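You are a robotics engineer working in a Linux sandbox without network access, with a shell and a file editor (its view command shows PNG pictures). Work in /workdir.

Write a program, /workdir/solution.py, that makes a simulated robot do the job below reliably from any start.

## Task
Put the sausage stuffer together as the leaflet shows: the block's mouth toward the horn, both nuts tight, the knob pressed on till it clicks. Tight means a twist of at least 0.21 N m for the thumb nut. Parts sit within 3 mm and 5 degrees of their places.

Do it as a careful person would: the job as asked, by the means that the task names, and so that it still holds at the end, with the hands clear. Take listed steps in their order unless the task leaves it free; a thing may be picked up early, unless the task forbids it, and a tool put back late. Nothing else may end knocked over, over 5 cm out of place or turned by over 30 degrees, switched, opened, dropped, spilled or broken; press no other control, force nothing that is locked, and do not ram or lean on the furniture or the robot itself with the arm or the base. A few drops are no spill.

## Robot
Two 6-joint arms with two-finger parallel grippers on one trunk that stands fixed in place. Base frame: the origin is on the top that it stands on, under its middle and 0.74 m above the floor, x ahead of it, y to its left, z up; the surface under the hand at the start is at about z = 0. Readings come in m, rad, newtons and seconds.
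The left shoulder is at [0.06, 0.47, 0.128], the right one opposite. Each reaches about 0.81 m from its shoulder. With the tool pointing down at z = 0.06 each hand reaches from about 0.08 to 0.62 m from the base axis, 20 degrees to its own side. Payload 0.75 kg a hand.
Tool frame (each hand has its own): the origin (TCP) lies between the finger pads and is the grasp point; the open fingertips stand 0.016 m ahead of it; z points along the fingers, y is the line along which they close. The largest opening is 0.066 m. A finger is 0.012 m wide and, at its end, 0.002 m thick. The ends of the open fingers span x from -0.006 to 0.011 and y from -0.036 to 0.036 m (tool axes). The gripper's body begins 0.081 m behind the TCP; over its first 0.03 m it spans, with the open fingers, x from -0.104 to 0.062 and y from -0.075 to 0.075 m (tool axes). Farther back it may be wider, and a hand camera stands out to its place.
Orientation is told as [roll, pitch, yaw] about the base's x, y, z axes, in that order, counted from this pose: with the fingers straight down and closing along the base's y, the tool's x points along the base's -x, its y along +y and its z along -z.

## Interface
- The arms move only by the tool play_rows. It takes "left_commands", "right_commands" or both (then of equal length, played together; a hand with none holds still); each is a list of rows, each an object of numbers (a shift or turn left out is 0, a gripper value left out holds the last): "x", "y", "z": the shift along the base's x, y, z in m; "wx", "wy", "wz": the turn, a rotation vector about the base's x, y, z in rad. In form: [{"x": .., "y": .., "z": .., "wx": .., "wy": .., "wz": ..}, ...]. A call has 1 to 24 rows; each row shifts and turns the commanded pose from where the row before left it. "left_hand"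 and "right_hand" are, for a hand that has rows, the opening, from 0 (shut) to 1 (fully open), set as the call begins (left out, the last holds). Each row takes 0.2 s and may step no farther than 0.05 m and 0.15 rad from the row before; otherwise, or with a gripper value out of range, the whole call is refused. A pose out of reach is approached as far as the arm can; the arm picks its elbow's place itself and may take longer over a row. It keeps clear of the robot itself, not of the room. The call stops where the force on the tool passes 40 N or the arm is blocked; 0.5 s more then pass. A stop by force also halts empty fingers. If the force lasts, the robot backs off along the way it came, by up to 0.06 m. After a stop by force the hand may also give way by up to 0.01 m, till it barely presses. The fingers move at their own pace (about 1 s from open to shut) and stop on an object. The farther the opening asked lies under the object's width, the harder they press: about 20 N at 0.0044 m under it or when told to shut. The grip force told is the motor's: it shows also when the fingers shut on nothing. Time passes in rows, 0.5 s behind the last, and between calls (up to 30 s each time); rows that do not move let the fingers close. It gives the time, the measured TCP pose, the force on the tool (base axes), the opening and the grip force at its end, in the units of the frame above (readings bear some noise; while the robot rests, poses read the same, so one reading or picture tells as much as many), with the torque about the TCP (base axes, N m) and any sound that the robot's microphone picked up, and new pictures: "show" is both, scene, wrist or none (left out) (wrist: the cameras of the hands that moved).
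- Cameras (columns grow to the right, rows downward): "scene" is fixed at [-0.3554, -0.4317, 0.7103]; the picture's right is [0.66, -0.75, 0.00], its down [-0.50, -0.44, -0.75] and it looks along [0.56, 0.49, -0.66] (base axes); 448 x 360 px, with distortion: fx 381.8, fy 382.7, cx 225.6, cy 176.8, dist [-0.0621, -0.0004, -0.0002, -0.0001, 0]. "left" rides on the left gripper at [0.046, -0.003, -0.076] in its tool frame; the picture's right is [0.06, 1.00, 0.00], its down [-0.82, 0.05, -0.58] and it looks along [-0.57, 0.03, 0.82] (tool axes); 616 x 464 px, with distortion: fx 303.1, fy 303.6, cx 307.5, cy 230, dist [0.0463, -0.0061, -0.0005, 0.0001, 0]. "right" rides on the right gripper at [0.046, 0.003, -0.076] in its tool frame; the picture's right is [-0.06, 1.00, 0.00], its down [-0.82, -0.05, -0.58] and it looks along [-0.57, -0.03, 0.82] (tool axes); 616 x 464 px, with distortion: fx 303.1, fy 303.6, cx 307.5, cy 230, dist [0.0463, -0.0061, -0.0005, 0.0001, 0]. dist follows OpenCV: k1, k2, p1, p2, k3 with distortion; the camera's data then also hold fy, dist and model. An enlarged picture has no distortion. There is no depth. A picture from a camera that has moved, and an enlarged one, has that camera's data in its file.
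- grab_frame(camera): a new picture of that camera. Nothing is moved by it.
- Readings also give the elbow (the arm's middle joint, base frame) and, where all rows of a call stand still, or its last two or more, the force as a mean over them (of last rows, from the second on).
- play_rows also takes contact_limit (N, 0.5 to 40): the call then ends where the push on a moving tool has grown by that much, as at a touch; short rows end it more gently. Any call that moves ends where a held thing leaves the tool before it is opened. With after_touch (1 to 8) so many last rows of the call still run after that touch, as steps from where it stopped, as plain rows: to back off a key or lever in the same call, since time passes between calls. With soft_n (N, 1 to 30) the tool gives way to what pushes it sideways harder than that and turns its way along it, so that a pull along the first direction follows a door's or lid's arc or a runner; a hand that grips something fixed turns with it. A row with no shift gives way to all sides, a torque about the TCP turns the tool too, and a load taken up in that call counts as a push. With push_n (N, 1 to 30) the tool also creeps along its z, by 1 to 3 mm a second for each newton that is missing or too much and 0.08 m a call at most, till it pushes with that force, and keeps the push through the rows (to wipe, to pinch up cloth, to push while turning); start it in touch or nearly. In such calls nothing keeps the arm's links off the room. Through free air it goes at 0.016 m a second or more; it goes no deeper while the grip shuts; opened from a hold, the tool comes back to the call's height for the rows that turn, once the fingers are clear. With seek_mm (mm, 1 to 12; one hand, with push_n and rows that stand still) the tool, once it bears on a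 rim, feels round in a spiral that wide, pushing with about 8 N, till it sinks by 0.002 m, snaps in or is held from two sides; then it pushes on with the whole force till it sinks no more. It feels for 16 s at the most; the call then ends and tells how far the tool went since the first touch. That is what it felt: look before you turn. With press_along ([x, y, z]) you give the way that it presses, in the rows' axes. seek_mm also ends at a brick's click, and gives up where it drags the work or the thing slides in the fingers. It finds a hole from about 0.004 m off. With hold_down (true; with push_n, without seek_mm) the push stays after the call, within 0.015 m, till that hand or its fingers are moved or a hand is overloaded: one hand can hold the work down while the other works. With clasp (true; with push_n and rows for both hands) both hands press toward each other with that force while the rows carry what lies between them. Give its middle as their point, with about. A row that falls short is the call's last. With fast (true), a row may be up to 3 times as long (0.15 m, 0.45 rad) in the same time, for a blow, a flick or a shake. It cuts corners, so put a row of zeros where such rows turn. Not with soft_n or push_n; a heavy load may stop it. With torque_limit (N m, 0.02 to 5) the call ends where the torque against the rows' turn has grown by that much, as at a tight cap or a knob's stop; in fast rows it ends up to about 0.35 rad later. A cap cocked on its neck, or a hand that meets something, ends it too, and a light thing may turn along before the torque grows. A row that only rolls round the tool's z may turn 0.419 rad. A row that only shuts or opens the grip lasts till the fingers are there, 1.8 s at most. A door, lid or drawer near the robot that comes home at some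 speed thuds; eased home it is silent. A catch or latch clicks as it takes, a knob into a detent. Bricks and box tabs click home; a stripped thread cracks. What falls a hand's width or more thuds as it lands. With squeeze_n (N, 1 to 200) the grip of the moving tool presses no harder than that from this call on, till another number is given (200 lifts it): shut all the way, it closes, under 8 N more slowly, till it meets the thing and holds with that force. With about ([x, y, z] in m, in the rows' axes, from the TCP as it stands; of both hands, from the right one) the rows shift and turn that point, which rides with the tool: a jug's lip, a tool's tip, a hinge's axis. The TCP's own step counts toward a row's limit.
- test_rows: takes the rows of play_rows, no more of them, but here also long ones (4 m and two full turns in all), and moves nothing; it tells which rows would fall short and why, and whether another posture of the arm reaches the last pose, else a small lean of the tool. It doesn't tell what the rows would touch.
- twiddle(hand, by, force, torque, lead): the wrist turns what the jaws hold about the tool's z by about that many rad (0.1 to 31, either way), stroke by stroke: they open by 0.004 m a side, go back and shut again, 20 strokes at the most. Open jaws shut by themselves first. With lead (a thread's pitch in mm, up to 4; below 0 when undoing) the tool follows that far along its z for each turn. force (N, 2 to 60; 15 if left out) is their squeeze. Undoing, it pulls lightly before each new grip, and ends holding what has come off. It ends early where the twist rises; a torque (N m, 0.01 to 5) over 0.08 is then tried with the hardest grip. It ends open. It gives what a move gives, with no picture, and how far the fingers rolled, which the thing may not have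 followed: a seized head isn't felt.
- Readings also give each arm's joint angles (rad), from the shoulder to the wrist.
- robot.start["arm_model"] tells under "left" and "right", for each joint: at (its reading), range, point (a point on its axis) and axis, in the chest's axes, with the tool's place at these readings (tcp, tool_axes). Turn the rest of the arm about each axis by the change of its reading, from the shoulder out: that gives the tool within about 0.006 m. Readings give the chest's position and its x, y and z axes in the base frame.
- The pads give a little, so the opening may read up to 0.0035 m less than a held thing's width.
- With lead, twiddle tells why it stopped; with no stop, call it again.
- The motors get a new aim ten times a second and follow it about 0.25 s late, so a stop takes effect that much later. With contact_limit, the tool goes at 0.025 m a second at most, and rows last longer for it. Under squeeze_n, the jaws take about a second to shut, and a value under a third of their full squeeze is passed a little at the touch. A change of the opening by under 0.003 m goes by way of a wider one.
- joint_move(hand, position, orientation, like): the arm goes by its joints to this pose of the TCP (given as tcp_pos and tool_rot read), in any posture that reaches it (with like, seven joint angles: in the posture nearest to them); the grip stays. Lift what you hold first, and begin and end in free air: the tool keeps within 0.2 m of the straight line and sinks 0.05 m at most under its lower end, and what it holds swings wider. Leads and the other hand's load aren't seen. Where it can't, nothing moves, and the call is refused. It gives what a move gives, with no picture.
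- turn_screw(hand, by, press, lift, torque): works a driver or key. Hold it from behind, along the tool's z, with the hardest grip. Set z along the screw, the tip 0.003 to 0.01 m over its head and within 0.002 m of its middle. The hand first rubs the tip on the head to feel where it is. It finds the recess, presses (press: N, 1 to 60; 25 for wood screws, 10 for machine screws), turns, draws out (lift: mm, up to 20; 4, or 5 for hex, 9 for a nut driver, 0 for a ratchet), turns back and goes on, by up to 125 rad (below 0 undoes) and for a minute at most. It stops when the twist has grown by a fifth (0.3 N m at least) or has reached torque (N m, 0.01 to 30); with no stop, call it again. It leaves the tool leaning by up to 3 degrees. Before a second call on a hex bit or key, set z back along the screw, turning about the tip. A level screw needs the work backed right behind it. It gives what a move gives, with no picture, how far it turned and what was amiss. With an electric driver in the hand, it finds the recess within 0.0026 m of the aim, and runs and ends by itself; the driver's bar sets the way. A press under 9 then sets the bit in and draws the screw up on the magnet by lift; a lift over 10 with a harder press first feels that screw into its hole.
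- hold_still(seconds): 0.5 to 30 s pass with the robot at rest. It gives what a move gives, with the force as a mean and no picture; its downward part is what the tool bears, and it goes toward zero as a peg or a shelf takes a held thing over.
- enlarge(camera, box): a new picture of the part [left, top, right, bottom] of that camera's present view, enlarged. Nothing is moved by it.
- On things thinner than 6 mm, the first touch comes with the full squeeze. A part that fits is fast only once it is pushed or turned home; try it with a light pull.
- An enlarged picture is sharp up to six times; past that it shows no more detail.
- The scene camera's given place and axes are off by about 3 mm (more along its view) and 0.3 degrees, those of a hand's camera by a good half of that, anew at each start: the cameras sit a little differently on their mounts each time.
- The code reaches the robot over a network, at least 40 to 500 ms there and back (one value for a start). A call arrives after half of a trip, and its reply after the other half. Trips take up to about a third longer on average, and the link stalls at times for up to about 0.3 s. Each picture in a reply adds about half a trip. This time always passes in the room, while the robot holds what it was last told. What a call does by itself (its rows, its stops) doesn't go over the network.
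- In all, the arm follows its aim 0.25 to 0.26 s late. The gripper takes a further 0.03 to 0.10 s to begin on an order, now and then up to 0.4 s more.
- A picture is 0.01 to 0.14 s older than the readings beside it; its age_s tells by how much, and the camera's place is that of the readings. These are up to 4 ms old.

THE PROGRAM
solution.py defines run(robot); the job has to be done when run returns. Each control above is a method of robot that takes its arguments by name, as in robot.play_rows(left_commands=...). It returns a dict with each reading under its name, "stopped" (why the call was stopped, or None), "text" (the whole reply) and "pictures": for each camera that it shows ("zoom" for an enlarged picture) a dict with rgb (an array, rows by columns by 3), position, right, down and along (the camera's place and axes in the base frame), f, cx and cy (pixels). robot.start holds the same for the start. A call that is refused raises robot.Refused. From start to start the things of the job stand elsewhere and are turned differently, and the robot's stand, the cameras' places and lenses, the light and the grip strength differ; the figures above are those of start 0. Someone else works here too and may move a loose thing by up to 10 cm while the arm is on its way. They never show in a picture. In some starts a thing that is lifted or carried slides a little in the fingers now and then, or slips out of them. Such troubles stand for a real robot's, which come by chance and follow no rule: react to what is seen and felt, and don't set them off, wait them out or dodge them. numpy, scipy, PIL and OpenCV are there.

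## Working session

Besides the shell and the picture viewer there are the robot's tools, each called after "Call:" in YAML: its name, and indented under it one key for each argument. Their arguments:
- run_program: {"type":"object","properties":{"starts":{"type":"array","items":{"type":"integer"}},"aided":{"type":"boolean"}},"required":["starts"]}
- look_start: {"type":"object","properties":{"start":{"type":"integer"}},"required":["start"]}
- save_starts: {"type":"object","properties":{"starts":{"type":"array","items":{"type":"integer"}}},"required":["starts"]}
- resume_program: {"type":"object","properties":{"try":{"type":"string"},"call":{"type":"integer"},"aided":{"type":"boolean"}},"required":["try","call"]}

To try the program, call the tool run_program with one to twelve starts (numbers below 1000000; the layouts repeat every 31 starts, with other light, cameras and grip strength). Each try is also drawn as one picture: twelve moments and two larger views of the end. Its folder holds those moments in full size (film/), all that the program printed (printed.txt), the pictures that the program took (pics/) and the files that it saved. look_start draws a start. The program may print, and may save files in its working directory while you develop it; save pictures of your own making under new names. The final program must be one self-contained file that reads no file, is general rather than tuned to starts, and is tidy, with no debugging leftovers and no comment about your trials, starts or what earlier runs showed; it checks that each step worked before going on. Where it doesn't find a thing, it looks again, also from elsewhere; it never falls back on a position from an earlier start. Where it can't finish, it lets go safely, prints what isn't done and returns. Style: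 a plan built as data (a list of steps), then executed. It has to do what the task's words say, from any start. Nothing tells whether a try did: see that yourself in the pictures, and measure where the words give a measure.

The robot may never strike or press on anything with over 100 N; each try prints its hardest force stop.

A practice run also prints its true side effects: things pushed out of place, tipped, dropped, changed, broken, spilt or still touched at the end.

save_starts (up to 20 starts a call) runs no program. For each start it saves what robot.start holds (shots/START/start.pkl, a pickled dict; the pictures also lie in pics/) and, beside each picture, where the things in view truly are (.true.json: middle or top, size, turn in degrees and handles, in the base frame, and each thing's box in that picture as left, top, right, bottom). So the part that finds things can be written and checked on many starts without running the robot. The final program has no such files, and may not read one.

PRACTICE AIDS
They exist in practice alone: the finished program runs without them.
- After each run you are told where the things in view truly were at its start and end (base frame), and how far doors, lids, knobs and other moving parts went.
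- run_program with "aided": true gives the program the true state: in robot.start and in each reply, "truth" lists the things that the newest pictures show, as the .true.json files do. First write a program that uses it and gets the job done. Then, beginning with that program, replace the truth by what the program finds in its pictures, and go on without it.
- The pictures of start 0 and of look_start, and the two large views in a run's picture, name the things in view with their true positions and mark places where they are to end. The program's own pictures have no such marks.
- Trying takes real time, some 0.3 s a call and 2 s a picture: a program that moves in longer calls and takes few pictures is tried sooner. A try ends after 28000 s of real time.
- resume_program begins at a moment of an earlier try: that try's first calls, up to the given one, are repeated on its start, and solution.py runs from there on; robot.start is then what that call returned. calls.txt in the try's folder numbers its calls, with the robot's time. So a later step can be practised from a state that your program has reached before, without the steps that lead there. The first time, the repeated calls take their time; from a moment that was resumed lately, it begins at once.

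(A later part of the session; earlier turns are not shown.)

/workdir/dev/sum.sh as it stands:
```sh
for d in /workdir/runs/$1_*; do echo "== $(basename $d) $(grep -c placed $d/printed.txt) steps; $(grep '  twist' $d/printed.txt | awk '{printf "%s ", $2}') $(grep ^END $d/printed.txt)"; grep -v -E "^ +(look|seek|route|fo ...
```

Call:
run_program:
  starts: [2,6,12,13]
  aided: true

```text
start 2: the program ran to its end; ended at 2886 s after 1416 calls; force stops 2, the hardest at 43 N; side effects: stuffer horn is still touched; stuffer block was dropped, not set down; stuffer plunger was dropped, not set down; stuffer yoke was dropped, not set down; stuffer bush was dropped, not set down; picture: runs/025_start2/film.png
truly, at the start (base frame, m): stuffer base middle [0.139, -0.002, 0.1], turned -85.0 degrees; outlet block middle [0.075, 0.215, 0.031], turned 0.0 degrees; stuffing horn middle [0.06, -0.219, 0.027], turned -2.0 degrees; stuffer barrel middle [0.202, 0.325, 0.06], turned -90.0 degrees; plunger middle [0.202, 0.215, 0.098], turned -90.0 degrees; barrel lid middle [0.08, 0.325, 0.023], turned -90.0 degrees; spacer sleeve middle [0.24, -0.158, 0.04], turned -92.0 degrees; spacer sleeve middle [0.237, -0.223, 0.04], turned -92.0 degrees; cross bar middle [0.115, -0.228, 0.024], turned -92.0 degrees; guide bush middle [0.234, -0.293, 0.021], turned -92.0 degrees; thumb nut middle [0.18, -0.156, 0.019], turned 88.0 degrees; thumb nut middle [0.177, -0.22, 0.019], turned 88.0 degrees; palm knob middle [0.171, -0.29, 0.031], turned 88.0 degrees; sausage stuffer leaflet middle [0.408, 0.006, 0.133], turned -94.0 degrees; fittings board middle [0.151, -0.229, 0.014], turned -92.0 degrees; barrel board middle [0.14, 0.27, 0.005], turned -90.0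 degrees
truly, at the end (base frame, m): stuffer base middle [0.139, -0.001, 0.1], turned -85.0 degrees; outlet block middle [0.158, 0.001, 0.037], turned -175.0 degrees; stuffing horn middle [0.093, -0.005, 0.035], turned -85.0 degrees; stuffer barrel middle [0.158, 0.002, 0.1], turned 154.0 degrees; plunger middle [0.158, 0.002, 0.146], turned -78.0 degrees; barrel lid middle [0.157, 0.002, 0.157], turned -85.0 degrees; spacer sleeve middle [0.153, 0.065, 0.14], turned -115.0 degrees; spacer sleeve middle [0.163, -0.063, 0.14], turned -40.0 degrees; cross bar middle [0.159, 0.002, 0.177], turned -85.0 degrees; guide bush middle [0.269, -0.179, 0.023], turned -150.0 degrees; thumb nut middle [0.152, 0.064, 0.199], turned 119.0 degrees; thumb nut middle [0.163, -0.063, 0.199], turned -29.0 degrees; palm knob middle [0.158, 0.002, 0.239], turned -55.0 degrees; sausage stuffer leaflet middle [0.413, 0.005, 0.133], turned -93.0 degrees; barrel board middle [0.14, 0.27, 0.005], turned -90.0 degrees; fittings board middle [0.153, -0.226, 0.014], turned -93.0 degrees

start 6: the program ran to its end; ended at 5216 s after 2034 calls; force stops 0; side effects: none; picture: runs/025_start6/film.png
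truly, at the start (base frame, m): stuffer base middle [0.196, 0.043, 0.1], turned -81.0 degrees; outlet block middle [0.075, 0.215, 0.031], turned 0.0 degrees; stuffing horn middle [0.064, -0.233, 0.027], turned 4.0 degrees; stuffer barrel middle [0.202, 0.325, 0.06], turned -90.0 degrees; plunger middle [0.202, 0.215, 0.098], turned -90.0 degrees; barrel lid middle [0.08, 0.325, 0.023], turned -90.0 degrees; spacer sleeve middle [0.236, -0.152, 0.04], turned -86.0 degrees; spacer sleeve middle [0.24, -0.217, 0.04], turned -86.0 degrees; cross bar middle [0.12, -0.235, 0.024], turned -86.0 degrees; guide bush middle [0.245, -0.287, 0.021], turned -86.0 degrees; thumb nut middle [0.176, -0.156, 0.019], turned 94.0 degrees; thumb nut middle [0.18, -0.221, 0.019], turned 94.0 degrees; palm knob middle [0.182, -0.291, 0.031], turned 94.0 degrees; sausage stuffer leaflet middle [0.413, 0.033, 0.133], turned -92.0 degrees; fittings board middle [0.156, -0.233, 0.014], turned -86.0 degrees; blue dish cloth middle [0.331, -0.522, 0.019], its own corners [[0.221, -0.568, 0.006], [0.315, -0.485, 0.001], [0.454, -0.451, 0.001], [0.329, -0.577, 0.001]], 34% lying open
truly, at the end (base frame, m): stuffer base middle [0.196, 0.043, 0.1], turned -81.0 degrees; outlet block middle [0.214, 0.047, 0.037], turned -81.0 degrees; stuffing horn middle [0.149, 0.037, 0.035], turned -81.0 degrees; stuffer barrel middle [0.214, 0.047, 0.1], turned -99.0 degrees; plunger middle [0.214, 0.047, 0.146], turned -142.0 degrees; barrel lid middle [0.213, 0.048, 0.157], turned -81.0 degrees; spacer sleeve middle [0.282, -0.07, 0.008], turned -132.0 degrees; spacer sleeve middle [0.205, 0.109, 0.14], turned 84.0 degrees; cross bar middle [0.214, 0.046, 0.176], turned -82.0 degrees; guide bush middle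 [0.218, -0.065, 0.013], turned -85.0 degrees; thumb nut middle [0.205, 0.11, 0.199], turned 57.0 degrees; thumb nut middle [0.224, -0.017, 0.199], turned 6.0 degrees; palm knob middle [0.214, 0.048, 0.239], turned 55.0 degrees; sausage stuffer leaflet middle [0.413, 0.033, 0.133], turned -92.0 degrees; barrel board middle [0.14, 0.27, 0.005], turned -90.0 degrees; fittings board middle [0.156, -0.233, 0.014], turned -86.0 degrees

start 12: the program ran to its end; ended at 3000 s after 1501 calls; force stops 1, the hardest at 47 N; side effects: stuffer block was dropped, not set down; stuffer yoke was dropped, not set down; stuffer plunger was dropped, not set down; picture: runs/025_start12/film.png
truly, at the start (base frame, m): stuffer base middle [0.16, 0.027, 0.1], turned -70.0 degrees; outlet block middle [0.075, 0.215, 0.031], turned 0.0 degrees; stuffing horn middle [0.073, -0.214, 0.027], turned -6.0 degrees; stuffer barrel middle [0.202, 0.325, 0.06], turned -90.0 degrees; plunger middle [0.202, 0.215, 0.098], turned -90.0 degrees; barrel lid middle [0.08, 0.325, 0.023], turned -90.0 degrees; spacer sleeve middle [0.256, -0.165, 0.04], turned -96.0 degrees; spacer sleeve middle [0.249, -0.229, 0.04], turned -96.0 degrees; cross bar middle [0.128, -0.226, 0.024], turned -96.0 degrees; guide bush middle [0.242, -0.299, 0.021], turned -96.0 degrees; thumb nut middle [0.196, -0.158, 0.019], turned 84.0 degrees; thumb nut middle [0.189, -0.223, 0.019], turned 84.0 degrees; palm knob middle [0.179, -0.292, 0.031], turned 84.0 degrees; sausage stuffer leaflet middle [0.411, 0.037, 0.133], turned -89.0 degrees; fittings board middle [0.163, -0.23, 0.014], turned -96.0 degrees; barrel board middle [0.14, 0.27, 0.005], turned -90.0 degrees
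truly, at the end (base frame, m): stuffer base middle [0.16, 0.028, 0.1], turned -70.0 degrees; outlet block middle [0.177, 0.034, 0.037], turned -70.0 degrees; stuffing horn middle [0.115, 0.012, 0.035], turned 110.0 degrees; stuffer barrel middle [0.177, 0.033, 0.1], turned -90.0 degrees; plunger middle [0.178, 0.033, 0.146], turned -134.0 degrees; barrel lid middle [0.178, 0.033, 0.157], turned -85.0 degrees; spacer sleeve middle [0.182, -0.029, 0.024], turned -162.0 degrees; spacer sleeve middle [0.199, -0.026, 0.14], turned -42.0 degrees; cross bar middle [0.177, 0.035, 0.176], turned -70.0 degrees; guide bush middle [0.178, 0.034, 0.183], turned -70.0 degrees; thumb nut middle [0.155, 0.094, 0.199], turned 152.0 degrees; thumb nut middle [0.199, -0.026, 0.199], turned -54.0 degrees; palm knob middle [0.178, 0.033, 0.239], turned 80.0 degrees; sausage stuffer leaflet middle [0.415, 0.035, 0.133], turned -90.0 degrees; barrel board middle [0.14, 0.27, 0.005], turned -90.0 degrees; fittings board middle [0.163, -0.23, 0.014], turned -96.0 degrees

start 13: the program ran to its end; ended at 2157 s after 1107 calls; force stops 0; side effects: stuffer yoke was dropped, not set down; stuffer plunger was dropped, not set down; stuffer bush was dropped, not set down; stuffer barrel was dropped, not set down; stuffer block was dropped, not set down; picture: runs/025_start13/film.png
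truly, at the start (base frame, m): stuffer base middle [0.195, 0.0, 0.1], turned -99.0 degrees; outlet block middle [0.076, 0.203, 0.031], turned 0.0 degrees; stuffing horn middle [0.05, -0.215, 0.027], turned -6.0 degrees; stuffer barrel middle [0.203, 0.313, 0.06], turned -90.0 degrees; plunger middle [0.203, 0.203, 0.098], turned -90.0 degrees; barrel lid middle [0.081, 0.313, 0.023], turned -90.0 degrees; spacer sleeve middle [0.233, -0.165, 0.04], turned -96.0 degrees; spacer sleeve middle [0.226, -0.23, 0.04], turned -96.0 degrees; cross bar middle [0.105, -0.227, 0.024], turned -96.0 degrees; guide bush middle [0.219, -0.3, 0.021], turned -96.0 degrees; thumb nut middle [0.173, -0.159, 0.019], turned 84.0 degrees; thumb nut middle [0.167, -0.224, 0.019], turned 84.0 degrees; palm knob middle [0.156, -0.293, 0.031], turned 84.0 degrees; sausage stuffer leaflet middle [0.421, 0.03, 0.133], turned -86.0 degrees; fittings board middle [0.141, -0.231, 0.014], turned -96.0 degrees; barrel board middle [0.141, 0.258, 0.005], turned -90.0 degrees
truly, at the end (base frame, m): stuffer base middle [0.195, 0.0, 0.1], turned -99.0 degrees; outlet block middle [0.213, -0.003, 0.037], turned 171.0 degrees; stuffing horn middle [0.148, 0.008, 0.035], turned -99.0 degrees; stuffer barrel middle [0.213, -0.002, 0.1], turned -88.0 degrees; plunger middle [0.213, -0.002, 0.146], turned -85.0 degrees; barrel lid middle [0.213, -0.002, 0.157], turned -68.0 degrees; spacer sleeve middle [0.223, 0.061, 0.14], turned 51.0 degrees; spacer sleeve middle [0.204, -0.065, 0.14], turned -131.0 degrees; cross bar middle [0.214, -0.002, 0.177], turned -99.0 degrees; guide bush middle [0.213, -0.002, 0.184], turned -152.0 degrees; thumb nut middle [0.203, -0.066, 0.199], turned -57.0 degrees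; thumb nut middle [0.223, 0.061, 0.199], turned 91.0 degrees; palm knob middle [0.213, -0.002, 0.239], turned 165.0 degrees; sausage stuffer leaflet middle [0.421, 0.03, 0.133], turned -86.0 degrees; barrel board middle [0.141, 0.258, 0.005], turned -90.0 degrees; fittings board middle [0.139, -0.236, 0.014], turned -95.0 degrees
```

```bash
cd /workdir && ls && ls dev && wc -l src/*.py && bash dev/sum.sh 025 130 70 | grep -v -E "has slipped out|thud" | uniq -c | head -200
```

```text
dev
pics
runs
shots
solution.py
src
src_old0
src_old1
src_old2
start0
ba.pkl
ba.py
ba2.py
build.py
dry.py
e1.py
e2.py
e3.py
e4.py
e5.py
ed.py
err.py
err2.py
explib.py
fing.py
fing2.py
fing3.py
harness.py
lg.sh
m0.py
mk.py
mont.py
parts_fit.py
reg_006_start6.pkl
reg_006_start9.pkl
rp.py
servo.py
servo2.py
servo3.py
servo4.py
servo5.py
sum.sh
sv.py
sv2.py
t1.py
t2.py
t3.py
truth.py
tw.py
viz.py
why.py
x_drop.py
x_knob.py
x_nut.py
x_probe.py
x_servo.py
    86 src/a_geometry.py
   202 src/b_shape.py
   203 src/c_parts.py
    88 src/d_picture.py
    65 src/e_chain.py
   387 src/f_world.py
   169 src/g_search.py
   227 src/h_room.py
   166 src/i_arm.py
   200 src/j_cell.py
   493 src/k_job.py
  2286 total
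      1 == 025_start12 13 steps;  END t 2998.9 cpu 1247
      1 DROP block 62 3/19 [89.5 178.5 105.4]
      1     identify True block [-0.0 -0.0 1.0 89.2 177.4 10.6]
      1 DROP block 95 3/19 [91.1 174.8 134.8]
      1     identify True block [0.0 0.0 1.0 91.9 173.8 9.8]
      1 DROP horn 167 2/11 [94.8 -132.1 65.9]
      1     identify True horn [0.0 0.0 1.0 82.0 -124.9 22.5]
      1 DROP barrel 234 7/21 [255.1 232.0 82.6]
      1     identify True barrel [0.8 0.6 -0.0 281.1 263.6 40.7]
      1 DROP plunger 293 4/12 [228.1 146.3 132.5]
      1     identify True plunger [0.5 0.9 -0.2 292.8 188.1 44.1]
      1     identify True lid [-0.0 0.0 1.0 87.3 322.3 11.6]
      1 DROP sleeve 1 425 2/11 [244.3 -195.3 84.6]
      1     identify True sleeve 1 [-0.0 -0.0 1.0 243.7 -195.0 9.7]
      1 DROP sleeve 2 492 8/20 [191.8 -77.1 147.9]
      5 fit sleeve 2: not to be seen: sleeve 2
      1 GAVE UP sleeve 2
      1 DROP bar 994 3/14 [133.9 -198.3 126.9]
      1     identify True bar [-0.0 0.1 1.0 144.1 -138.4 10.2]
      1 DROP bush 1068 2/16 [238.0 -260.4 78.4]
      1     identify True bush [0.0 0.0 1.0 236.2 -261.3 11.6]
      1 DROP bush 1102 3/14 [223.4 -193.9 106.2]
      1     identify True bush [0.0 0.0 1.0 223.6 -193.1 11.4]
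      1 DROP nut 1 1174 4/11 [197.8 -146.9 133.6]
      1     identify True nut 1 [-0.8 -0.6 0.0 222.9 -60.7 17.2]
      1 fit nut 1: the nut 1 is no longer where it was
      1     identify True nut 1 [-0.8 -0.6 0.0 222.3 -62.3 21.9]
      1 DROP nut 2 1259 3/15 [182.1 -135.2 116.3]
      1     identify True nut 2 [0.0 0.0 1.0 182.1 -134.3 10.1]
      1 DROP nut 2 1291 4/14 [146.9 -64.8 134.8]
      1     identify True nut 2 [0.4 -0.9 -0.0 138.4 -24.5 20.6]
      1       ! 1318 play_rows ['stopped in row 1 (right hand): the force on the tool passed its limit at 47 N (the readings are from afte
      1 DROP knob 1358 7/15 [186.3 -113.4 193.8]
      1     identify True knob [-0.0 -0.0 1.0 298.7 -95.8 -0.3]
      1 DROP knob 1389 4/15 [287.8 -82.3 145.1]
      1     identify True knob [0.0 0.0 -1.0 335.1 -284.6 42.4]
      1   RELOCATE 130 [0.0 0.0 28.0] open 52.7 goal 7 [-0.7 -0.7 0.0 208.2 -209.8 31.4] right tries 2 cpu 6
      1     identify True knob [0.0 0.0 -1.0 170.4 -246.2 51.8]
      1   RELOCATE 130 [0.0 0.0 28.0] open 52.7 goal 15 [-0.7 -0.7 0.0 197.8 -279.0 31.4] right tries 3 cpu 5
      1     identify True knob [-0.7 -0.7 0.1 198.1 -278.0 29.1]
      1 == 025_start13 14 steps;  END t 2155.1 cpu 761
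      1 DROP block 60 9/22 [78.7 42.4 162.8]
      1     identify True block [-0.0 0.0 1.0 78.4 42.0 0.1]
      1 DROP block 94 6/23 [96.8 39.0 70.9]
      1     identify True block [-0.0 -0.0 1.0 94.2 29.4 0.1]
      1 DROP horn 163 2/15 [69.4 -145.2 62.6]
      1     identify True horn [-0.0 0.0 1.0 43.9 -136.4 21.0]
      1 DROP barrel 234 5/22 [160.0 270.6 140.4]
      1     identify True barrel [-0.0 0.0 1.0 166.8 275.6 10.2]
      1 DROP barrel 265 6/19 [131.6 180.6 113.4]
      1     identify True barrel [-0.0 0.0 1.0 132.2 183.1 9.7]
      1 DROP plunger 322 5/13 [173.4 145.5 151.0]
      1     identify True plunger [-0.0 -0.2 1.0 179.7 134.7 6.2]
      1 DROP sleeve 1 433 5/10 [210.5 -139.8 168.3]
      1     identify True sleeve 1 [-0.0 -0.0 1.0 210.6 -139.2 11.6]
      1 DROP sleeve 2 500 3/13 [241.0 -117.2 117.0]
      1     identify True sleeve 2 [-1.0 0.1 -0.1 226.9 -117.2 11.3]
      1 DROP bar 565 6/14 [134.5 -136.5 194.9]
      1     identify True bar [-0.2 0.2 1.0 137.7 -130.4 13.8]
      1 DROP bush 639 4/15 [215.8 -214.4 123.8]
      1     identify True bush [0.0 0.0 1.0 215.0 -213.9 10.9]
      1 DROP bush 672 4/12 [211.7 -144.3 147.2]
      1     identify True bush [-0.0 0.0 1.0 212.5 -141.5 11.1]
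      1 DROP nut 1 747 2/10 [171.0 -155.2 82.9]
      1     identify True nut 1 [-0.1 0.1 1.0 218.5 -115.4 7.8]
      1     identify True nut 1 [-0.0 0.1 1.0 218.5 -113.2 4.1]
      1 DROP nut 1 783 3/15 [219.1 -114.1 55.4]
      1     identify True nut 1 [-0.0 0.1 1.0 135.8 -90.4 6.4]
      1 DROP nut 2 846 3/17 [152.7 -183.9 117.7]
      1     identify True nut 2 [-0.0 0.0 1.0 154.7 -179.3 11.7]
      1 DROP nut 2 878 3/15 [147.2 -153.7 122.3]
      1     identify True nut 2 [-0.0 0.0 1.0 148.8 -147.5 11.3]
      1 DROP knob 938 3/15 [165.6 -237.5 103.1]
      1     identify True knob [0.1 1.0 -0.1 229.2 -133.2 21.7]
      1     identify True knob [0.1 0.9 -0.3 170.9 -122.1 31.2]
      1   RELOCATE 130 [0.0 0.0 28.0] open 52.7 goal 15 [-0.7 -0.7 0.0 171.7 -277.0 31.4] right tries 1 cpu 12
      1 press knob: the knob is no longer where it was
      1     identify True knob [0.1 1.0 0.0 231.1 -134.8 18.8]
      1     identify True knob [0.1 1.0 -0.3 172.2 -122.2 25.7]
      1   RELOCATE -120 [0.0 0.0 28.0] open 52.7 goal 11 [0.7 0.7 0.0 142.2 -306.5 31.4] right tries 2 cpu 9
      1 press knob: the knob is no longer where it was
      1     identify True knob [0.1 1.0 0.0 225.5 -134.2 13.8]
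      1 press knob: the knob is no longer where it was
      1 == 025_start2 13 steps;  END t 2884.4 cpu 972
      1 DROP block 60 9/22 [99.2 92.3 193.6]
      1     identify True block [-0.8 -0.6 -0.0 4.9 273.2 26.4]
      1 DROP horn 135 4/16 [72.9 -118.5 106.0]
      1     identify True horn [-0.0 -0.0 1.0 80.8 -103.8 19.2]
      1 DROP barrel 206 3/21 [247.2 259.6 78.6]
      1     identify True barrel [1.0 0.2 0.0 298.0 251.1 40.4]
      1 DROP plunger 269 4/15 [183.1 152.2 149.3]
      1     identify True plunger [-0.0 -0.0 1.0 188.7 119.9 0.5]
      1 DROP sleeve 1 376 4/10 [202.6 -156.4 142.0]
      1     identify True sleeve 1 [1.0 0.2 -0.0 217.6 -142.5 19.7]
      1     identify True sleeve 2 [1.0 -0.0 0.1 242.6 -158.9 17.7]
      1 DROP bar 484 5/14 [121.1 -157.4 172.8]
      1     identify True bar [-0.0 0.0 1.0 122.6 -155.6 17.1]
      1 DROP bush 550 9/20 [196.4 -162.8 164.6]
      1     identify True bush [0.0 0.0 -1.0 255.2 -185.4 31.5]
      1   RELOCATE 130 [0.0 0.0 13.0] open 38.8 goal 14 [-1.0 0.0 0.0 244.7 -293.7 24.9] right tries 1 cpu 6
      1     identify True bush [0.0 0.0 -1.0 208.1 -282.5 28.7]
      1   RELOCATE 120 [0.0 0.0 13.0] open 38.8 goal 14 [-1.0 0.0 0.0 244.7 -293.7 24.9] right tries 2 cpu 7
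      1     identify True bush [0.0 0.0 -1.0 212.3 -281.1 30.7]
      1   RELOCATE -130 [0.0 0.0 13.0] open 38.8 goal 14 [-1.0 0.0 0.0 244.7 -293.7 24.9] right tries 3 cpu 9
      1     identify True bush [0.0 0.0 -1.0 211.1 -276.1 31.3]
      1   RELOCATE -150 [0.0 0.0 13.0] open 38.8 goal 5 [-0.7 0.7 0.0 244.8 -232.1 24.9] right tries 4 cpu 6
      1 fit bush: no grasp on the bush serves
      1     identify True bush [0.0 0.0 -1.0 221.2 -200.3 32.5]
      1   RELOCATE -140 [0.0 -0.0 13.0] open 38.8 goal 5 [-0.7 0.7 0.0 244.8 -232.1 24.9] right tries 5 cpu 7
      1     identify True bush [0.0 0.0 -1.0 218.8 -202.4 31.0]
      1   RELOCATE -150 [0.0 0.0 13.0] open 38.8 goal 5 [-0.7 0.7 0.0 244.8 -232.1 24.9] right tries 6 cpu 7
      1     identify True bush [0.0 0.0 -1.0 220.2 -207.2 30.9]
      1   RELOCATE 140 [-0.0 0.0 13.0] open 38.8 goal 14 [-1.0 0.0 0.0 244.7 -293.7 24.9] right tries 7 cpu 6
      1     identify True bush [0.0 0.0 -1.0 208.8 -276.9 29.1]
      1   RELOCATE 120 [0.0 0.0 13.0] open 38.8 goal 14 [-1.0 0.0 0.0 244.7 -293.7 24.9] right tries 8 cpu 7
      1 fit bush: no grasp on the bush serves
      1     identify True bush [0.0 0.0 -1.0 209.4 -282.1 31.3]
      1   RELOCATE -150 [0.0 0.0 13.0] open 38.8 goal 5 [-0.7 0.7 0.0 244.8 -232.1 24.9] right tries 9 cpu 7
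      1     identify True bush [-0.7 0.7 0.0 247.9 -225.0 25.2]
      3 fit bush: the bush sticks 6 mm above its seat
      1 GAVE UP bush
      1 DROP nut 1 1049 3/10 [170.8 -175.4 114.7]
      1     identify True nut 1 [0.3 0.3 0.9 134.9 -195.4 11.9]
      1 DROP nut 1 1085 6/12 [134.5 -163.4 152.4]
      1     identify True nut 1 [0.0 0.0 -1.0 126.7 -161.3 30.6]
      1   RELOCATE 130 [0.0 0.0 8.0] open 40.4 goal 2 [1.0 -0.0 0.0 168.3 -221.3 25.6] right tries 2 cpu 11
      1     identify True nut 1 [0.0 0.0 -1.0 196.4 -211.6 30.6]
      1   RELOCATE 120 [0.0 0.0 8.0] open 40.4 goal 7 [-0.7 -0.7 0.0 183.6 -215.0 25.6] right tries 3 cpu 10
      1 fit nut 1: the nut 1 is no longer where it was
      1     identify True nut 1 [0.0 0.0 -1.0 196.6 -211.9 30.3]
      1   RELOCATE -150 [0.0 -0.0 8.0] open 40.4 goal 13 [-0.7 0.7 0.0 243.3 -230.6 25.6] right tries 4 cpu 7
      1       ! 1176 play_rows ['stopped in row 5 (right hand): the force on the tool passed its limit at 43 N (the readings are from afte
      1 fit nut 1: the right hand was stopped on its way
      1       ! 1187 play_rows ['stopped in row 5 (right hand): the force on the tool passed its limit at 42 N (the readings are from afte
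      1 fit nut 1: the right hand was stopped on its way
      1     identify True nut 1 [0.0 0.0 -1.0 222.1 -206.9 30.3]
      1 == 025_start6 12 steps;  END t 5213.3 cpu 2122
      1 DROP block 54 11/23 [146.2 101.3 187.5]
      1     identify True block [0.9 -0.5 0.0 66.7 88.2 23.3]
      1   RELOCATE -90 [0.0 8.0 25.0] open 55 goal 0 [0.0 -1.0 0.0 78.3 241.8 32.2] left tries 1 cpu 6
      1     identify True block [0.0 1.0 0.0 78.4 209.4 30.4]
      1   RELOCATE 40 [-8.0 0.0 19.0] open 55 goal 2 [0.0 0.0 1.0 77.3 219.9 9.0] left tries 2 cpu 6
      1       ! 105 play_rows ["left hand out of reach, approached as far as the arm can: row 12 (row 12: the arm would meet the robot's b
      1 fit block: the left hand was stopped on its way
      1   RELOCATE 100 [-8.0 0.0 19.0] open 55 goal 19 [0.0 1.0 0.0 77.3 198.0 32.2] left tries 3 cpu 13
      1     identify True block [-0.0 -1.0 -0.0 77.2 233.4 29.0]
      1   RELOCATE -50 [8.0 -0.0 19.0] open 55 goal 4 [0.0 0.0 1.0 78.3 218.9 9.0] left tries 4 cpu 4
      1     identify True block [0.0 -0.0 1.0 78.9 219.2 8.9]
      1 DROP horn 212 3/13 [91.3 -120.6 66.4]
      1     identify True horn [-0.0 -0.0 1.0 83.0 -88.1 17.6]
      1 DROP barrel 277 5/20 [137.7 233.7 74.8]
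      1     identify True barrel [-1.0 0.3 0.0 114.8 241.0 48.9]
      1 DROP plunger 334 3/14 [207.3 210.6 119.3]
      1     identify True plunger [-0.0 0.0 1.0 200.8 214.5 6.7]
      1 DROP sleeve 1 444 3/11 [237.9 -153.4 112.3]
      5 fit sleeve 1: not to be seen: sleeve 1
      1 GAVE UP sleeve 1
      1 fit sleeve 2: the sleeve 2 is no longer where it was
      1     identify True sleeve 2 [-0.1 -0.1 1.0 238.0 -146.8 4.8]
      1 fit sleeve 2: the sleeve 2 is no longer where it was
      1     identify True sleeve 2 [-0.1 -0.1 1.0 238.1 -146.6 4.3]
      1 fit sleeve 2: the sleeve 2 is no longer where it was
      1     identify True sleeve 2 [0.4 -0.9 0.0 164.3 -42.9 9.7]
      1   RELOCATE -80 [0.0 0.0 50.0] open 26.7 goal 0 [0.0 0.0 1.0 242.5 -212.5 9.7] right tries 3 cpu 12
      1     identify True sleeve 2 [-0.0 -0.0 1.0 239.7 -214.4 12.1]
      1 DROP bar 1157 3/15 [136.3 -170.1 107.4]
      1     identify True bar [-0.1 0.1 1.0 138.2 -163.2 12.8]
      1 DROP bush 1231 7/15 [225.8 -109.1 185.7]
      5 fit bush: not to be seen: bush
      1 GAVE UP bush
      1 DROP nut 1 1719 5/11 [202.1 -113.3 161.9]
      1     identify True nut 1 [0.8 -0.7 0.0 137.0 -14.2 17.5]
      1 DROP nut 2 1786 6/16 [122.0 -51.5 171.0]
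      1     identify True nut 2 [-0.0 -0.0 1.0 120.9 -48.7 1.4]
      1 DROP nut 2 1818 4/14 [94.6 -2.7 129.6]
      1     identify True nut 2 [-0.0 -0.0 1.0 97.7 -3.9 1.8]
      1 DROP knob 1882 6/15 [195.0 -135.3 166.5]
      1     identify True knob [-0.0 -0.0 1.0 197.1 -131.7 10.1]
      1 DROP knob 1912 2/13 [197.7 -120.3 95.2]
```

```bash
cd /workdir && cat src/k_job.py
```

```text
from j_cell import *
# ---------------------------------------------------------------------------------------------
# The plan
# ---------------------------------------------------------------------------------------------


class Mark(NamedTuple):
    """A place for a part's frame, as a point in the frame of another thing."""
    on: str
    point: tuple


class Step(NamedTuple):
    """A part goes down to its seat through gates: places where it must be true to enter. It is let
    go at one of the heights in slides above its seat."""
    action: str
    name: str
    hand: str = None
    seat: Mark = None
    gates: tuple = ()
    slides: tuple = (0,)


ROD = Mark('plunger', (0, 0, ROD_TOP))
BAR_HEIGHT, THREAD_START = 169.5, 189.3


def on_post(hand, z):
    return Mark('base', (POST if hand == 'right' else -POST, 0, z))


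PLAN = [
    Step('survey', 'table'),
    Step('fit', 'block', 'left', Mark('base', (0, 0, 16)), (Mark('base', (0, 0, 42)), Mark('base', (0, 0, 21.5)))),
    Step('fit', 'horn', 'right', Mark('base', (0, -24, 34)), (Mark('base', (0, -25, 63)), Mark('base', (0, -24, 51)))),
    Step('fit', 'barrel', 'left', Mark('block', (0, 0, 33.7)), (Mark('block', (0, 0, 42)),)),
    Step('fit', 'plunger', 'left', Mark('barrel', (0, 0, 8)), (Mark('barrel', (0, 0, 100)),)),
    Step('fit', 'lid', 'left', Mark('barrel', (0, 0, 94)), (ROD, Mark('barrel', (0, 0, 100)))),
    Step('fit', 'sleeve 1', 'right', on_post('right', 109), (on_post('right', POST_TOP),), (0, 10, 20, 30, 40)),
    Step('fit', 'sleeve 2', 'right', on_post('left', 109), (on_post('left', POST_TOP),), (0, 10, 20, 30, 40)),
    Step('fit', 'bar', 'right', Mark('base', (0, 0, BAR_HEIGHT)), (ROD, Mark('base', (0, 0, POST_TOP)))),
    Step('fit', 'bush', 'right', Mark('bar', (0, 0, 1)), (ROD, Mark('bar', (0, 0, 12)))),
    Step('fit', 'nut 1', 'right', on_post('right', THREAD_START), (on_post('right', POST_TOP),)),
    Step('tighten', 'nut 1', 'right', on_post('right', BAR_HEIGHT + 12)),
    Step('fit', 'nut 2', 'right', on_post('left', THREAD_START), (on_post('left', POST_TOP),)),
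    Step('tighten', 'nut 2', 'left', on_post('left', BAR_HEIGHT + 12)),
    Step('press', 'knob', 'right', Mark('plunger', (0, 0, ROD_TOP - 16)), (ROD,)),
    Step('review', 'stuffer'),
]

# ---------------------------------------------------------------------------------------------
# Doing it
# ---------------------------------------------------------------------------------------------


class Job(Cell):
    HOVER = 12
    STROKE, PITCH, STRADDLE = 2.8, 1.25, 45
    # Torque readings include the wrist's friction and noise, so these lie well over 0.21 N m.
    TWIST, ENOUGH_TWIST = .37, .32

    def __init__(self, robot, plan):
        super().__init__(robot)
        self.plan, self.homes = plan, []
        self.grasp, self.grasps, self.tried = None, [], []

    # Looking

    def place(self, mark, spin=0.):
        """The pose of a part at a mark: upright, and turned by spin from the base's heading."""
        T = self.world.pose('base') @ turned(Z, spin)
        T[:3, 3] = apply(self.world.pose(mark.on), mark.point)
        return T

    def watch(self, hand):
        """Park a hand so that it sees the stuffer from another side than the scene camera does."""
        if self.watching != hand:
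            target = apply(self.world.pose('base'), 150 * Z)
            scene = bearing(target - self.world.scene[:3, 3]) - self.outward(hand, target)
            side = self.world.chains[hand].side
            azimuth = min((-35, 35), key=lambda angle: abs(np.cos(side * angle * DEG - scene)))
            self.view(hand, target, 290, azimuth, 60, 0)
            self.world.observe([self.shoot(hand)])
            self.watching = hand

    def confirm(self, hand, name, doubt):
        """Take a fresh look at a thing, which somebody may have moved."""
        world, picture = self.world, self.shoot(hand)
        before = world.x.copy(), world.P.copy()
        sigma = doubt * spread(1, 1, 1, 1) if name in world.fallen else spread(doubt, .4, .2, doubt)
        world.seek([picture], name, sigma, world.middle(name))
        world.observe([picture])
        if picture.fits.get(name, Fit()).share < .45:
            world.x, world.P = before
            world.lose(name)
            raise Trouble(f'the {name} is no longer where it was')

    def inspect(self, hand, name, point, sigma, wide=True):
        """Measure a part, and what is around a point, with all three cameras; gives how well it fits."""
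        world = self.world
        pictures = [self.shoot(hand), self.shoot(OTHER[hand], point), self.shoot('scene', point)]
        stuffer = ['base'] + [other for other, thing in world.things.items() if thing.parent == 'base']
        before = world.x.copy(), world.P.copy()
        for other in stuffer:
            world.loosen(other, spread(.3, .02, .5 if other == 'plunger' else .02, .1))
        if wide:
            world.seek(pictures, name, sigma, world.pose(hand)[:3, 3] if world.held(hand) else world.middle(name))
        else:
            world.loosen(name, sigma)
        world.observe(pictures)
        share, around = share_of(pictures, [name]), share_of(pictures, set(stuffer) - {name}, unseen=1)
        if min(share, around) < .4:
            world.x, world.P = before
        if around < .4:
            raise Trouble('the stuffer is no longer where it was')
        return share

    def in_place(self, step):
        """Whether a part, as last measured, is within 3 mm and 5 degrees of its seat."""
        T, shape = inverse(self.place(step.seat)) @ self.world.pose(step.name), SHAPES[kind_of(step.name)]
        axis = Z if shape.spindle is None else shape.spindle
        turn = wrap(bearing(T[:3, 1]) - np.pi / 2, shape.period) if shape.period else 0
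        return norm([*T[:2, 3], max(T[2, 3], 0)]) < 3 and max(norm(swing(axis, T[:3, :3] @ axis)), abs(turn)) < 5 * DEG

    def survey(self, _):
        self.locate_base()
        for hand in HANDS:
            self.calibrate(hand)
            self.try_view(hand, self.side(hand) * [1, 1, 0], 330, *TOP_VIEWS[0])
        self.world.missing = {step.name: self.side(step.hand) for step in self.plan
                              if step.gates and step.name not in self.world.things}
        self.find()
        self.homes = [T[:3, 3] for name, _, T in self.world.bodies() if LOOKS[kind_of(name)].height == BOARD]

    def review(self, _):
        """With both hands clear, see that every part is still in its place."""
        for hand in HANDS:
            self.watch(hand)
        self.check_base()
        pictures = [self.shoot(camera, apply(self.world.pose('base'), 135 * Z), 140) for camera in self.lenses]
        self.world.observe(pictures)
        for step in {step.name: step for step in self.plan if step.seat}.values():
            if not self.in_place(step) or share_of(pictures, [step.name], unseen=1) < .3:
                raise Trouble(f'the {step.name} is not seen in its place')

    # Picking up and putting down

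    def spots(self, step, tip):
        """Free poses for a part, tipped by an angle, at some of the places where the kit was laid out."""
        shape = SHAPES[kind_of(step.name)]
        turns = np.array([turned(Z, heading * DEG) @ turned(X, tip) @ turned(Z, roll * DEG)
                          for heading in range(0, 360, 45 if tip or shape.period else 360)
                          for roll in range(0, 360, 90 if tip and shape.period else 360)])
        homes = sorted(self.homes, key=lambda home: norm(home - self.side(step.hand)))
        goals = np.vstack([pose(home) @ turns for home in homes]) @ pose(-shape.middle)
        goals = lifted(goals, BOARD - lowest(shape, goals))
        free = [all(other.distance(apply(inverse(U) @ T, shape.skin)).min() > 8
                    for name, other, U in self.world.bodies() if name != step.name) for T in goals]
        return goals[free][:3 * len(turns)]

    def choose(self, step):
        """The grasps for a part. At a rising penalty, it is held in an unusual way, or it is first
        stood up at a free spot, or laid on its side there."""
        world, name = self.world, step.name
        seats, poses = lifted(self.place(step.seat), step.slides), equivalents(kind_of(name), world.pose(name))
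        ways = [(0, seats, poses[0])]
        for penalty, goals in ((40, seats), (70, self.spots(step, 0)), (120, self.spots(step, np.pi / 2))):
            ways += [(penalty, goals, T) for T in poses]
        least, chosen = np.inf, None
        for penalty, goals, T in ways:
            if penalty < least and len(goals):
                top = (self.place(step.gates[0]) if goals is seats else goals[0])[2, 3] + self.HOVER
                cost, grasps = choose_grasps(world, step.hand, name, T, goals, top, penalty > 0, self.tried)
                if cost < min(200, least - penalty):
                    world.put(name, T, np.zeros(6))
                    least, chosen = cost + penalty, grasps if goals is seats else [
                        grasp._replace(spot=goals[grasp.goal] @ turned(Z, grasp.spin)) for grasp in grasps]
        if not chosen:
            raise NoRoom(f'the {step.hand} hand has no room to handle the {name}')
        return chosen

    def approach(self, step):
        """Bring the open fingers in front of a part for a grasp that the arm can reach; gives that grasp."""
        arm = self.arms[step.hand]
        for _ in range(8):
            self.grasps = self.choose(step)
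            self.tried.append(self.world.pose(step.name) @ self.grasps[0].tool)
            with contextlib.suppress(NoRoom):
                arm.travel(backed(self.tried[-1], 40), self.grasps[0].opening)
                if arm.can_reach(backed(self.tried[-1], -2)):
                    return self.grasps[0]
        raise NoRoom(f'the {step.hand} hand does not get at the {step.name}')

    def pick(self, step):
        """See that the loose things are where they were, and pick a part up."""
        world, arm, name = self.world, self.arms[step.hand], step.name
        grip = GRIPS[kind_of(name)]
        self.check_loose(self.shoot('scene'), Fit(.2, 10))
        self.find()
        self.watch(OTHER[step.hand])
        world.floor = floor_under(world.things[name].shape, world.pose(name))
        grasp = self.approach(step)
        self.confirm(step.hand, name, 2)
        arm.slide(world.pose(name) @ grasp.tool)
        self.confirm(step.hand, name, .7)
        arm.settle(world.pose(name) @ grasp.tool, tolerance=.8, tries=3)
        T = world.pose(name)
        arm.grip(0)
        world.things[name].least_width = max(grip.width - 6, .3 * grip.width)
        if not world.things[name].least_width < arm.width < grip.width + 3:
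            raise Trouble(f'the fingers missed the {name}')
        world.put(name, T, spread(.8, .5, 1, 1), step.hand)
        arm.slide(lifted(arm.pose, 24), 8)
        picture = self.shoot(step.hand)
        world.seek([picture], name, spread(1.5, 1.5, 3, 2), arm.pose[:3, 3])
        world.observe([picture])
        self.draw_out(step)

    def draw_out(self, step):
        """If the held part is on the stuffer, lift it straight up over its first gate."""
        arm, T = self.arms[step.hand], self.world.pose(step.name)
        way = (self.place(step.gates[0]) - T)[:3, 3]
        if norm(way[:2]) < 20 and T[2, 2] > .9:
            arm.slide(lifted(arm.pose, way[2] + self.HOVER), 8)

    def holding_at(self, hand, T):
        """The tool pose that brings what the hand holds to pose T."""
        return T @ inverse(self.world.pose(self.world.held(hand))) @ self.world.pose(hand)

    def let_go(self, hand):
        arm, name = self.arms[hand], self.world.held(hand)
        arm.relax()
        self.world.put(name, self.world.pose(name), spread(.5, .5, .5, .5))
        arm.grip(GRIPS[kind_of(name)].width + 12)
        arm.slide(backed(arm.pose, 35))

    def set_down(self, hand, T):
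        """Put the held part on the table with the tool at pose T; it is to be looked for anew."""
        name = self.world.held(hand)
        self.arms[hand].travel(lifted(T, 20))
        self.arms[hand].slide(T, 6)
        self.let_go(hand)
        self.world.lose(name, fallen=True)

    # Fitting

    def hover(self, hand, T, tolerance=.6):
        arm = self.arms[hand]
        origin = apply(inverse(arm.pose), self.world.pose(self.world.held(hand))[:3, 3])
        arm.settle(self.holding_at(hand, T), origin, tolerance)

    def lower(self, hand, T, push=6):
        """Lower the held part toward pose T in short steps; gives how far above it came to rest."""
        def above():
            return self.world.pose(name)[2, 3] - T[2, 3]

        name, least = self.world.held(hand), 0
        while (height := above()) > 2:
            depth = max(min(height, 9), least)
            self.arms[hand].nudge(self.holding_at(hand, lifted(T, height - depth)), 2, free=False)
            stuck = above() > height - 1
            if stuck and depth >= push:
                break
            least = depth + 3 if stuck else 0
        return above()

    def enter(self, step, gate):
        """Pass a gate. Where the part lands on the rim, turn it a little to and fro, and then try
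        the likeliest place not yet tried."""
        world, hand, name = self.world, step.hand, step.name
        turns = turned(Z, np.array([0, 2, -2] if SHAPES[kind_of(name)].period else [0]) * DEG)
        offsets = np.array(list(itertools.product(np.arange(-5, 5.1, .5), np.arange(-5, 5.1, .5), [0])))
        belief = np.exp(-.5 * (norm(offsets) / 1.2) ** 2) + .03 * np.exp(-.5 * (norm(offsets) / 3.5) ** 2)
        for attempt in range(9):
            if attempt % 3 == 2:
                self.hover(hand, lifted(self.place(gate, self.grasp.spin), 6), 2)
                self.inspect(hand, name, self.place(gate)[:3, 3], spread(1.5, 2, 2, 1))
            T = self.place(gate, self.grasp.spin)
            trial = pose(offsets[belief.argmax()]) @ T
            self.hover(hand, lifted(trial, 3))
            if any(self.lower(hand, lifted(trial, -6) @ turn) < 3 for turn in turns):
                return
            missed = (world.pose(name)[:3, 3] - T[:3, 3]) * [1, 1, 0]
            belief *= 1 - .8 * np.exp(-(norm(offsets - missed) / 1.5) ** 4)
        raise Trouble(f'the {name} does not go in')

    def carry(self, step):
        """Take the held part over its first gate or its spot, in the best turn to which there is a
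        way, and measure it there; tells whether that worked."""
        hand, name = step.hand, step.name
        self.check_base()
        self.watch(OTHER[hand])
        for grasp in self.grasps:
            goal = self.place(step.gates[0], grasp.spin) if grasp.spot is None else grasp.spot
            with contextlib.suppress(NoRoom):
                self.arms[hand].travel(self.holding_at(hand, lifted(goal, self.HOVER)))
                self.grasp = grasp
                return any(self.inspect(hand, name, goal[:3, 3] + 15 * Z, scale * spread(2, 3, 3, 2)) > .5
                           for scale in (1, 2, 4))
        return False

    def bring(self, step):
        """Get a part over its first gate, putting it down for a new grasp as often as need be."""
        for _ in range(4):
            if not self.world.held(step.hand):
                self.pick(step)
            if not self.carry(step):
                self.set_down(step.hand, self.tried[-1])
            elif self.grasp.spot is not None:
                self.set_down(step.hand, self.holding_at(step.hand, self.grasp.spot))
            else:
                return
        raise Trouble(f'no grasp on the {step.name} serves')

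    def insert(self, step):
        """Lower the held part through its gates till it bears on its seat or is near enough to slide home."""
        spin, slide = self.grasp.spin, step.slides[self.grasp.goal]
        for gate in step.gates:
            if gate != step.gates[0]:
                self.lower(step.hand, lifted(self.place(gate, spin), 4), 11)
            self.enter(step, gate)
        beyond = 0 if slide else 4
        for wiggle in (0 * X, X, -X, Y, -Y):
            seat = pose(1.5 * wiggle + (slide - beyond) * Z) @ self.place(step.seat, spin)
            left = self.lower(step.hand, seat, 6 + 5 * norm(wiggle)) - beyond
            if left < 2.5:
                return
            self.inspect(step.hand, step.name, self.world.middle(step.name), spread(.5, 2, 1, 1))
        raise Trouble(f'the {step.name} sticks {left:.0f} mm above its seat')

    def release(self, step):
        """Let go of a part, and see that it sits in its place."""
        world, name = self.world, step.name
        self.let_go(step.hand)
        T = world.pose(name)
        world.put(name, lifted(T, self.place(step.seat)[2, 3] - T[2, 3]), np.zeros(6), 'base')
        for scale in (1, 3):
            seen = self.inspect(step.hand, name, world.middle(name), scale * spread(1, 1, 1, 1)) > .4
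            if seen and self.in_place(step):
                return
        if not seen:
            world.lose(name, fallen=True)
        raise Trouble(f'the {name} is not in its place')

    def fit(self, step):
        if self.world.held(step.hand) or not self.in_place(step):
            self.bring(step)
            self.insert(step)
            self.release(step)

    def press(self, step):
        """Fit a part and push on it, ever harder, till it clicks."""
        arm = self.arms[step.hand]
        if 'snap' in arm.heard and not self.world.held(step.hand) and self.in_place(step):
            return
        self.bring(step)
        arm.heard = ''
        self.enter(step, step.gates[0])
        self.lower(step.hand, self.place(step.seat, self.grasp.spin))
        for depth in range(5, 30, 3):
            arm.nudge(lifted(arm.pose, -depth), 2, free=False)
            if 'snap' in arm.heard:
                return self.release(step)
        raise Trouble(f'the {step.name} does not click')

    # Tightening

    def on_nut(self, step):
        """The tool pose on a nut's axis with the wrist wound back."""
        q = self.world.angles_for(step.hand, pose(self.world.pose(step.name)[:3, 3] + 20 * Z) @ DOWN)
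        return self.world.tool(step.hand, np.r_[q[:5], -self.world.chains[step.hand].side * self.STROKE])

    def nut_gap(self, step):
        """Measure how far a nut stands above its seat."""
        for sigma, wide in ((spread(.3, 1, 1, 1), False), (spread(1, 4, 1, 1), True)):
            if self.inspect(step.hand, step.name, self.world.middle(step.name), sigma, wide) > .4:
                return self.world.pose(step.name)[2, 3] - self.place(step.seat)[2, 3]
        raise Trouble(f'the {step.name} is not seen on its post')

    def straddle(self, step):
        """Bring the open fingers down around a nut."""
        arm = self.arms[step.hand]
        self.check_base()
        arm.travel(lifted(self.on_nut(step), 30), self.STRADDLE)
        self.nut_gap(step)
        arm.slide(self.on_nut(step))

    @contextlib.contextmanager
    def gripping(self, step):
        """Hold a nut with a grip centred by eye; gives its height above the seat."""
        arm, gap = self.arms[step.hand], self.nut_gap(step)
        arm.settle(self.on_nut(step), 12 * Z, .7)
        arm.relax()
        arm.grip(0)
        yield gap
        arm.relax()
        arm.grip(self.STRADDLE)

    def run_down(self, step):
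        """Screw a nut down by strokes of the wrist till it resists."""
        world, arm = self.world, self.arms[step.hand]
        for _ in range(16):
            with self.gripping(step) as gap:
                snug = not arm.roll(self.STROKE, .4 if gap > 2.5 else .14, torque_limit=.12)
            if snug:
                return
            world.put(step.name, lifted(world.pose(step.name), -self.PITCH * self.STROKE / np.pi), np.zeros(6), 'base')
            if not arm.roll(-self.STROKE, torque_limit=.25):
                raise Trouble('the open fingers met something')
        raise Trouble(f'the {step.name} does not come down')

    def tighten(self, step):
        """Run a nut down, and lock it from a new grip with a measured twist."""
        arm = self.arms[step.hand]
        self.watch(OTHER[step.hand])
        self.straddle(step)
        self.run_down(step)
        arm.slide(backed(arm.pose, 35))
        self.straddle(step)
        with self.gripping(step):
            twist = arm.twist(self.TWIST)
        arm.slide(backed(arm.pose, 35))
        self.check_base()
        if twist < self.ENOUGH_TWIST or self.nut_gap(step) > 2:
            raise Trouble(f'the {step.name} is not tight on the bar')

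    # Troubles

    def get_clear(self, step):
        """Draw the working hand back, with what it holds, from where a trouble left it."""
        world, arm = self.world, self.arms[step.hand]
        arm.relax()
        if world.held(step.hand):
            return self.draw_out(step)
        arm.grip(max(arm.width, GRIPS[kind_of(step.name)].width + 12))
        if Room(world, step.hand).gaps(arm.pose[None], 20).min() < 20:
            arm.slide(backed(arm.pose, 30))

    def look_on_stuffer(self, step):
        """See whether a part that was lost over the stuffer has dropped to its seat or onto a gate."""
        world, name = self.world, step.name
        for mark in (step.seat, *step.gates):
            world.put(name, self.place(mark), np.zeros(6), 'base', 'scene')
            if self.inspect(step.hand, name, world.middle(name), spread(2, 3, 3, 2)) > .65:
                del world.missing[name]
                return
            del world.things[name]

    def recover(self, step):
        """Get clear after a trouble, and find again what has gone missing."""
        with contextlib.suppress(Trouble):
            self.get_clear(step)
        self.watching = None
        self.check_base()
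        if step.name in self.world.missing:
            self.look_on_stuffer(step)
        self.find()

    def perform(self, step):
        """Try a step several times, with the other hand if one has no room; tells whether it is done."""
        self.tried, hand = [], step.hand
        for attempt in range(6):
            try:
                if attempt and hand:
                    self.recover(step)
                step = step._replace(hand=hand)
                getattr(self, step.action)(step)
                return True
            except (Trouble, self.robot.Refused) as trouble:
                print(f'{step.action} {step.name}: {trouble}')
                if hand and isinstance(trouble, NoRoom) and not self.world.held(hand):
                    hand = OTHER[hand]
        self.give_up(step)
        return False

    def give_up(self, step):
        """Put back what is in the hand, and take both hands away."""
        for hand in HANDS:
            with contextlib.suppress(Trouble, self.robot.Refused):
                if hand == step.hand:
                    self.get_clear(step)
                    if self.world.held(hand):
                        self.set_down(hand, self.tried[-1])
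                self.park(hand)


def run(robot):
    job = Job(robot, PLAN)
    for index, step in enumerate(PLAN):
        if not job.perform(step):
            print('Not done: ' + '; '.join(f'{rest.action} {rest.name}' for rest in PLAN[index:]))
            return
    print('The stuffer is put together.')
```

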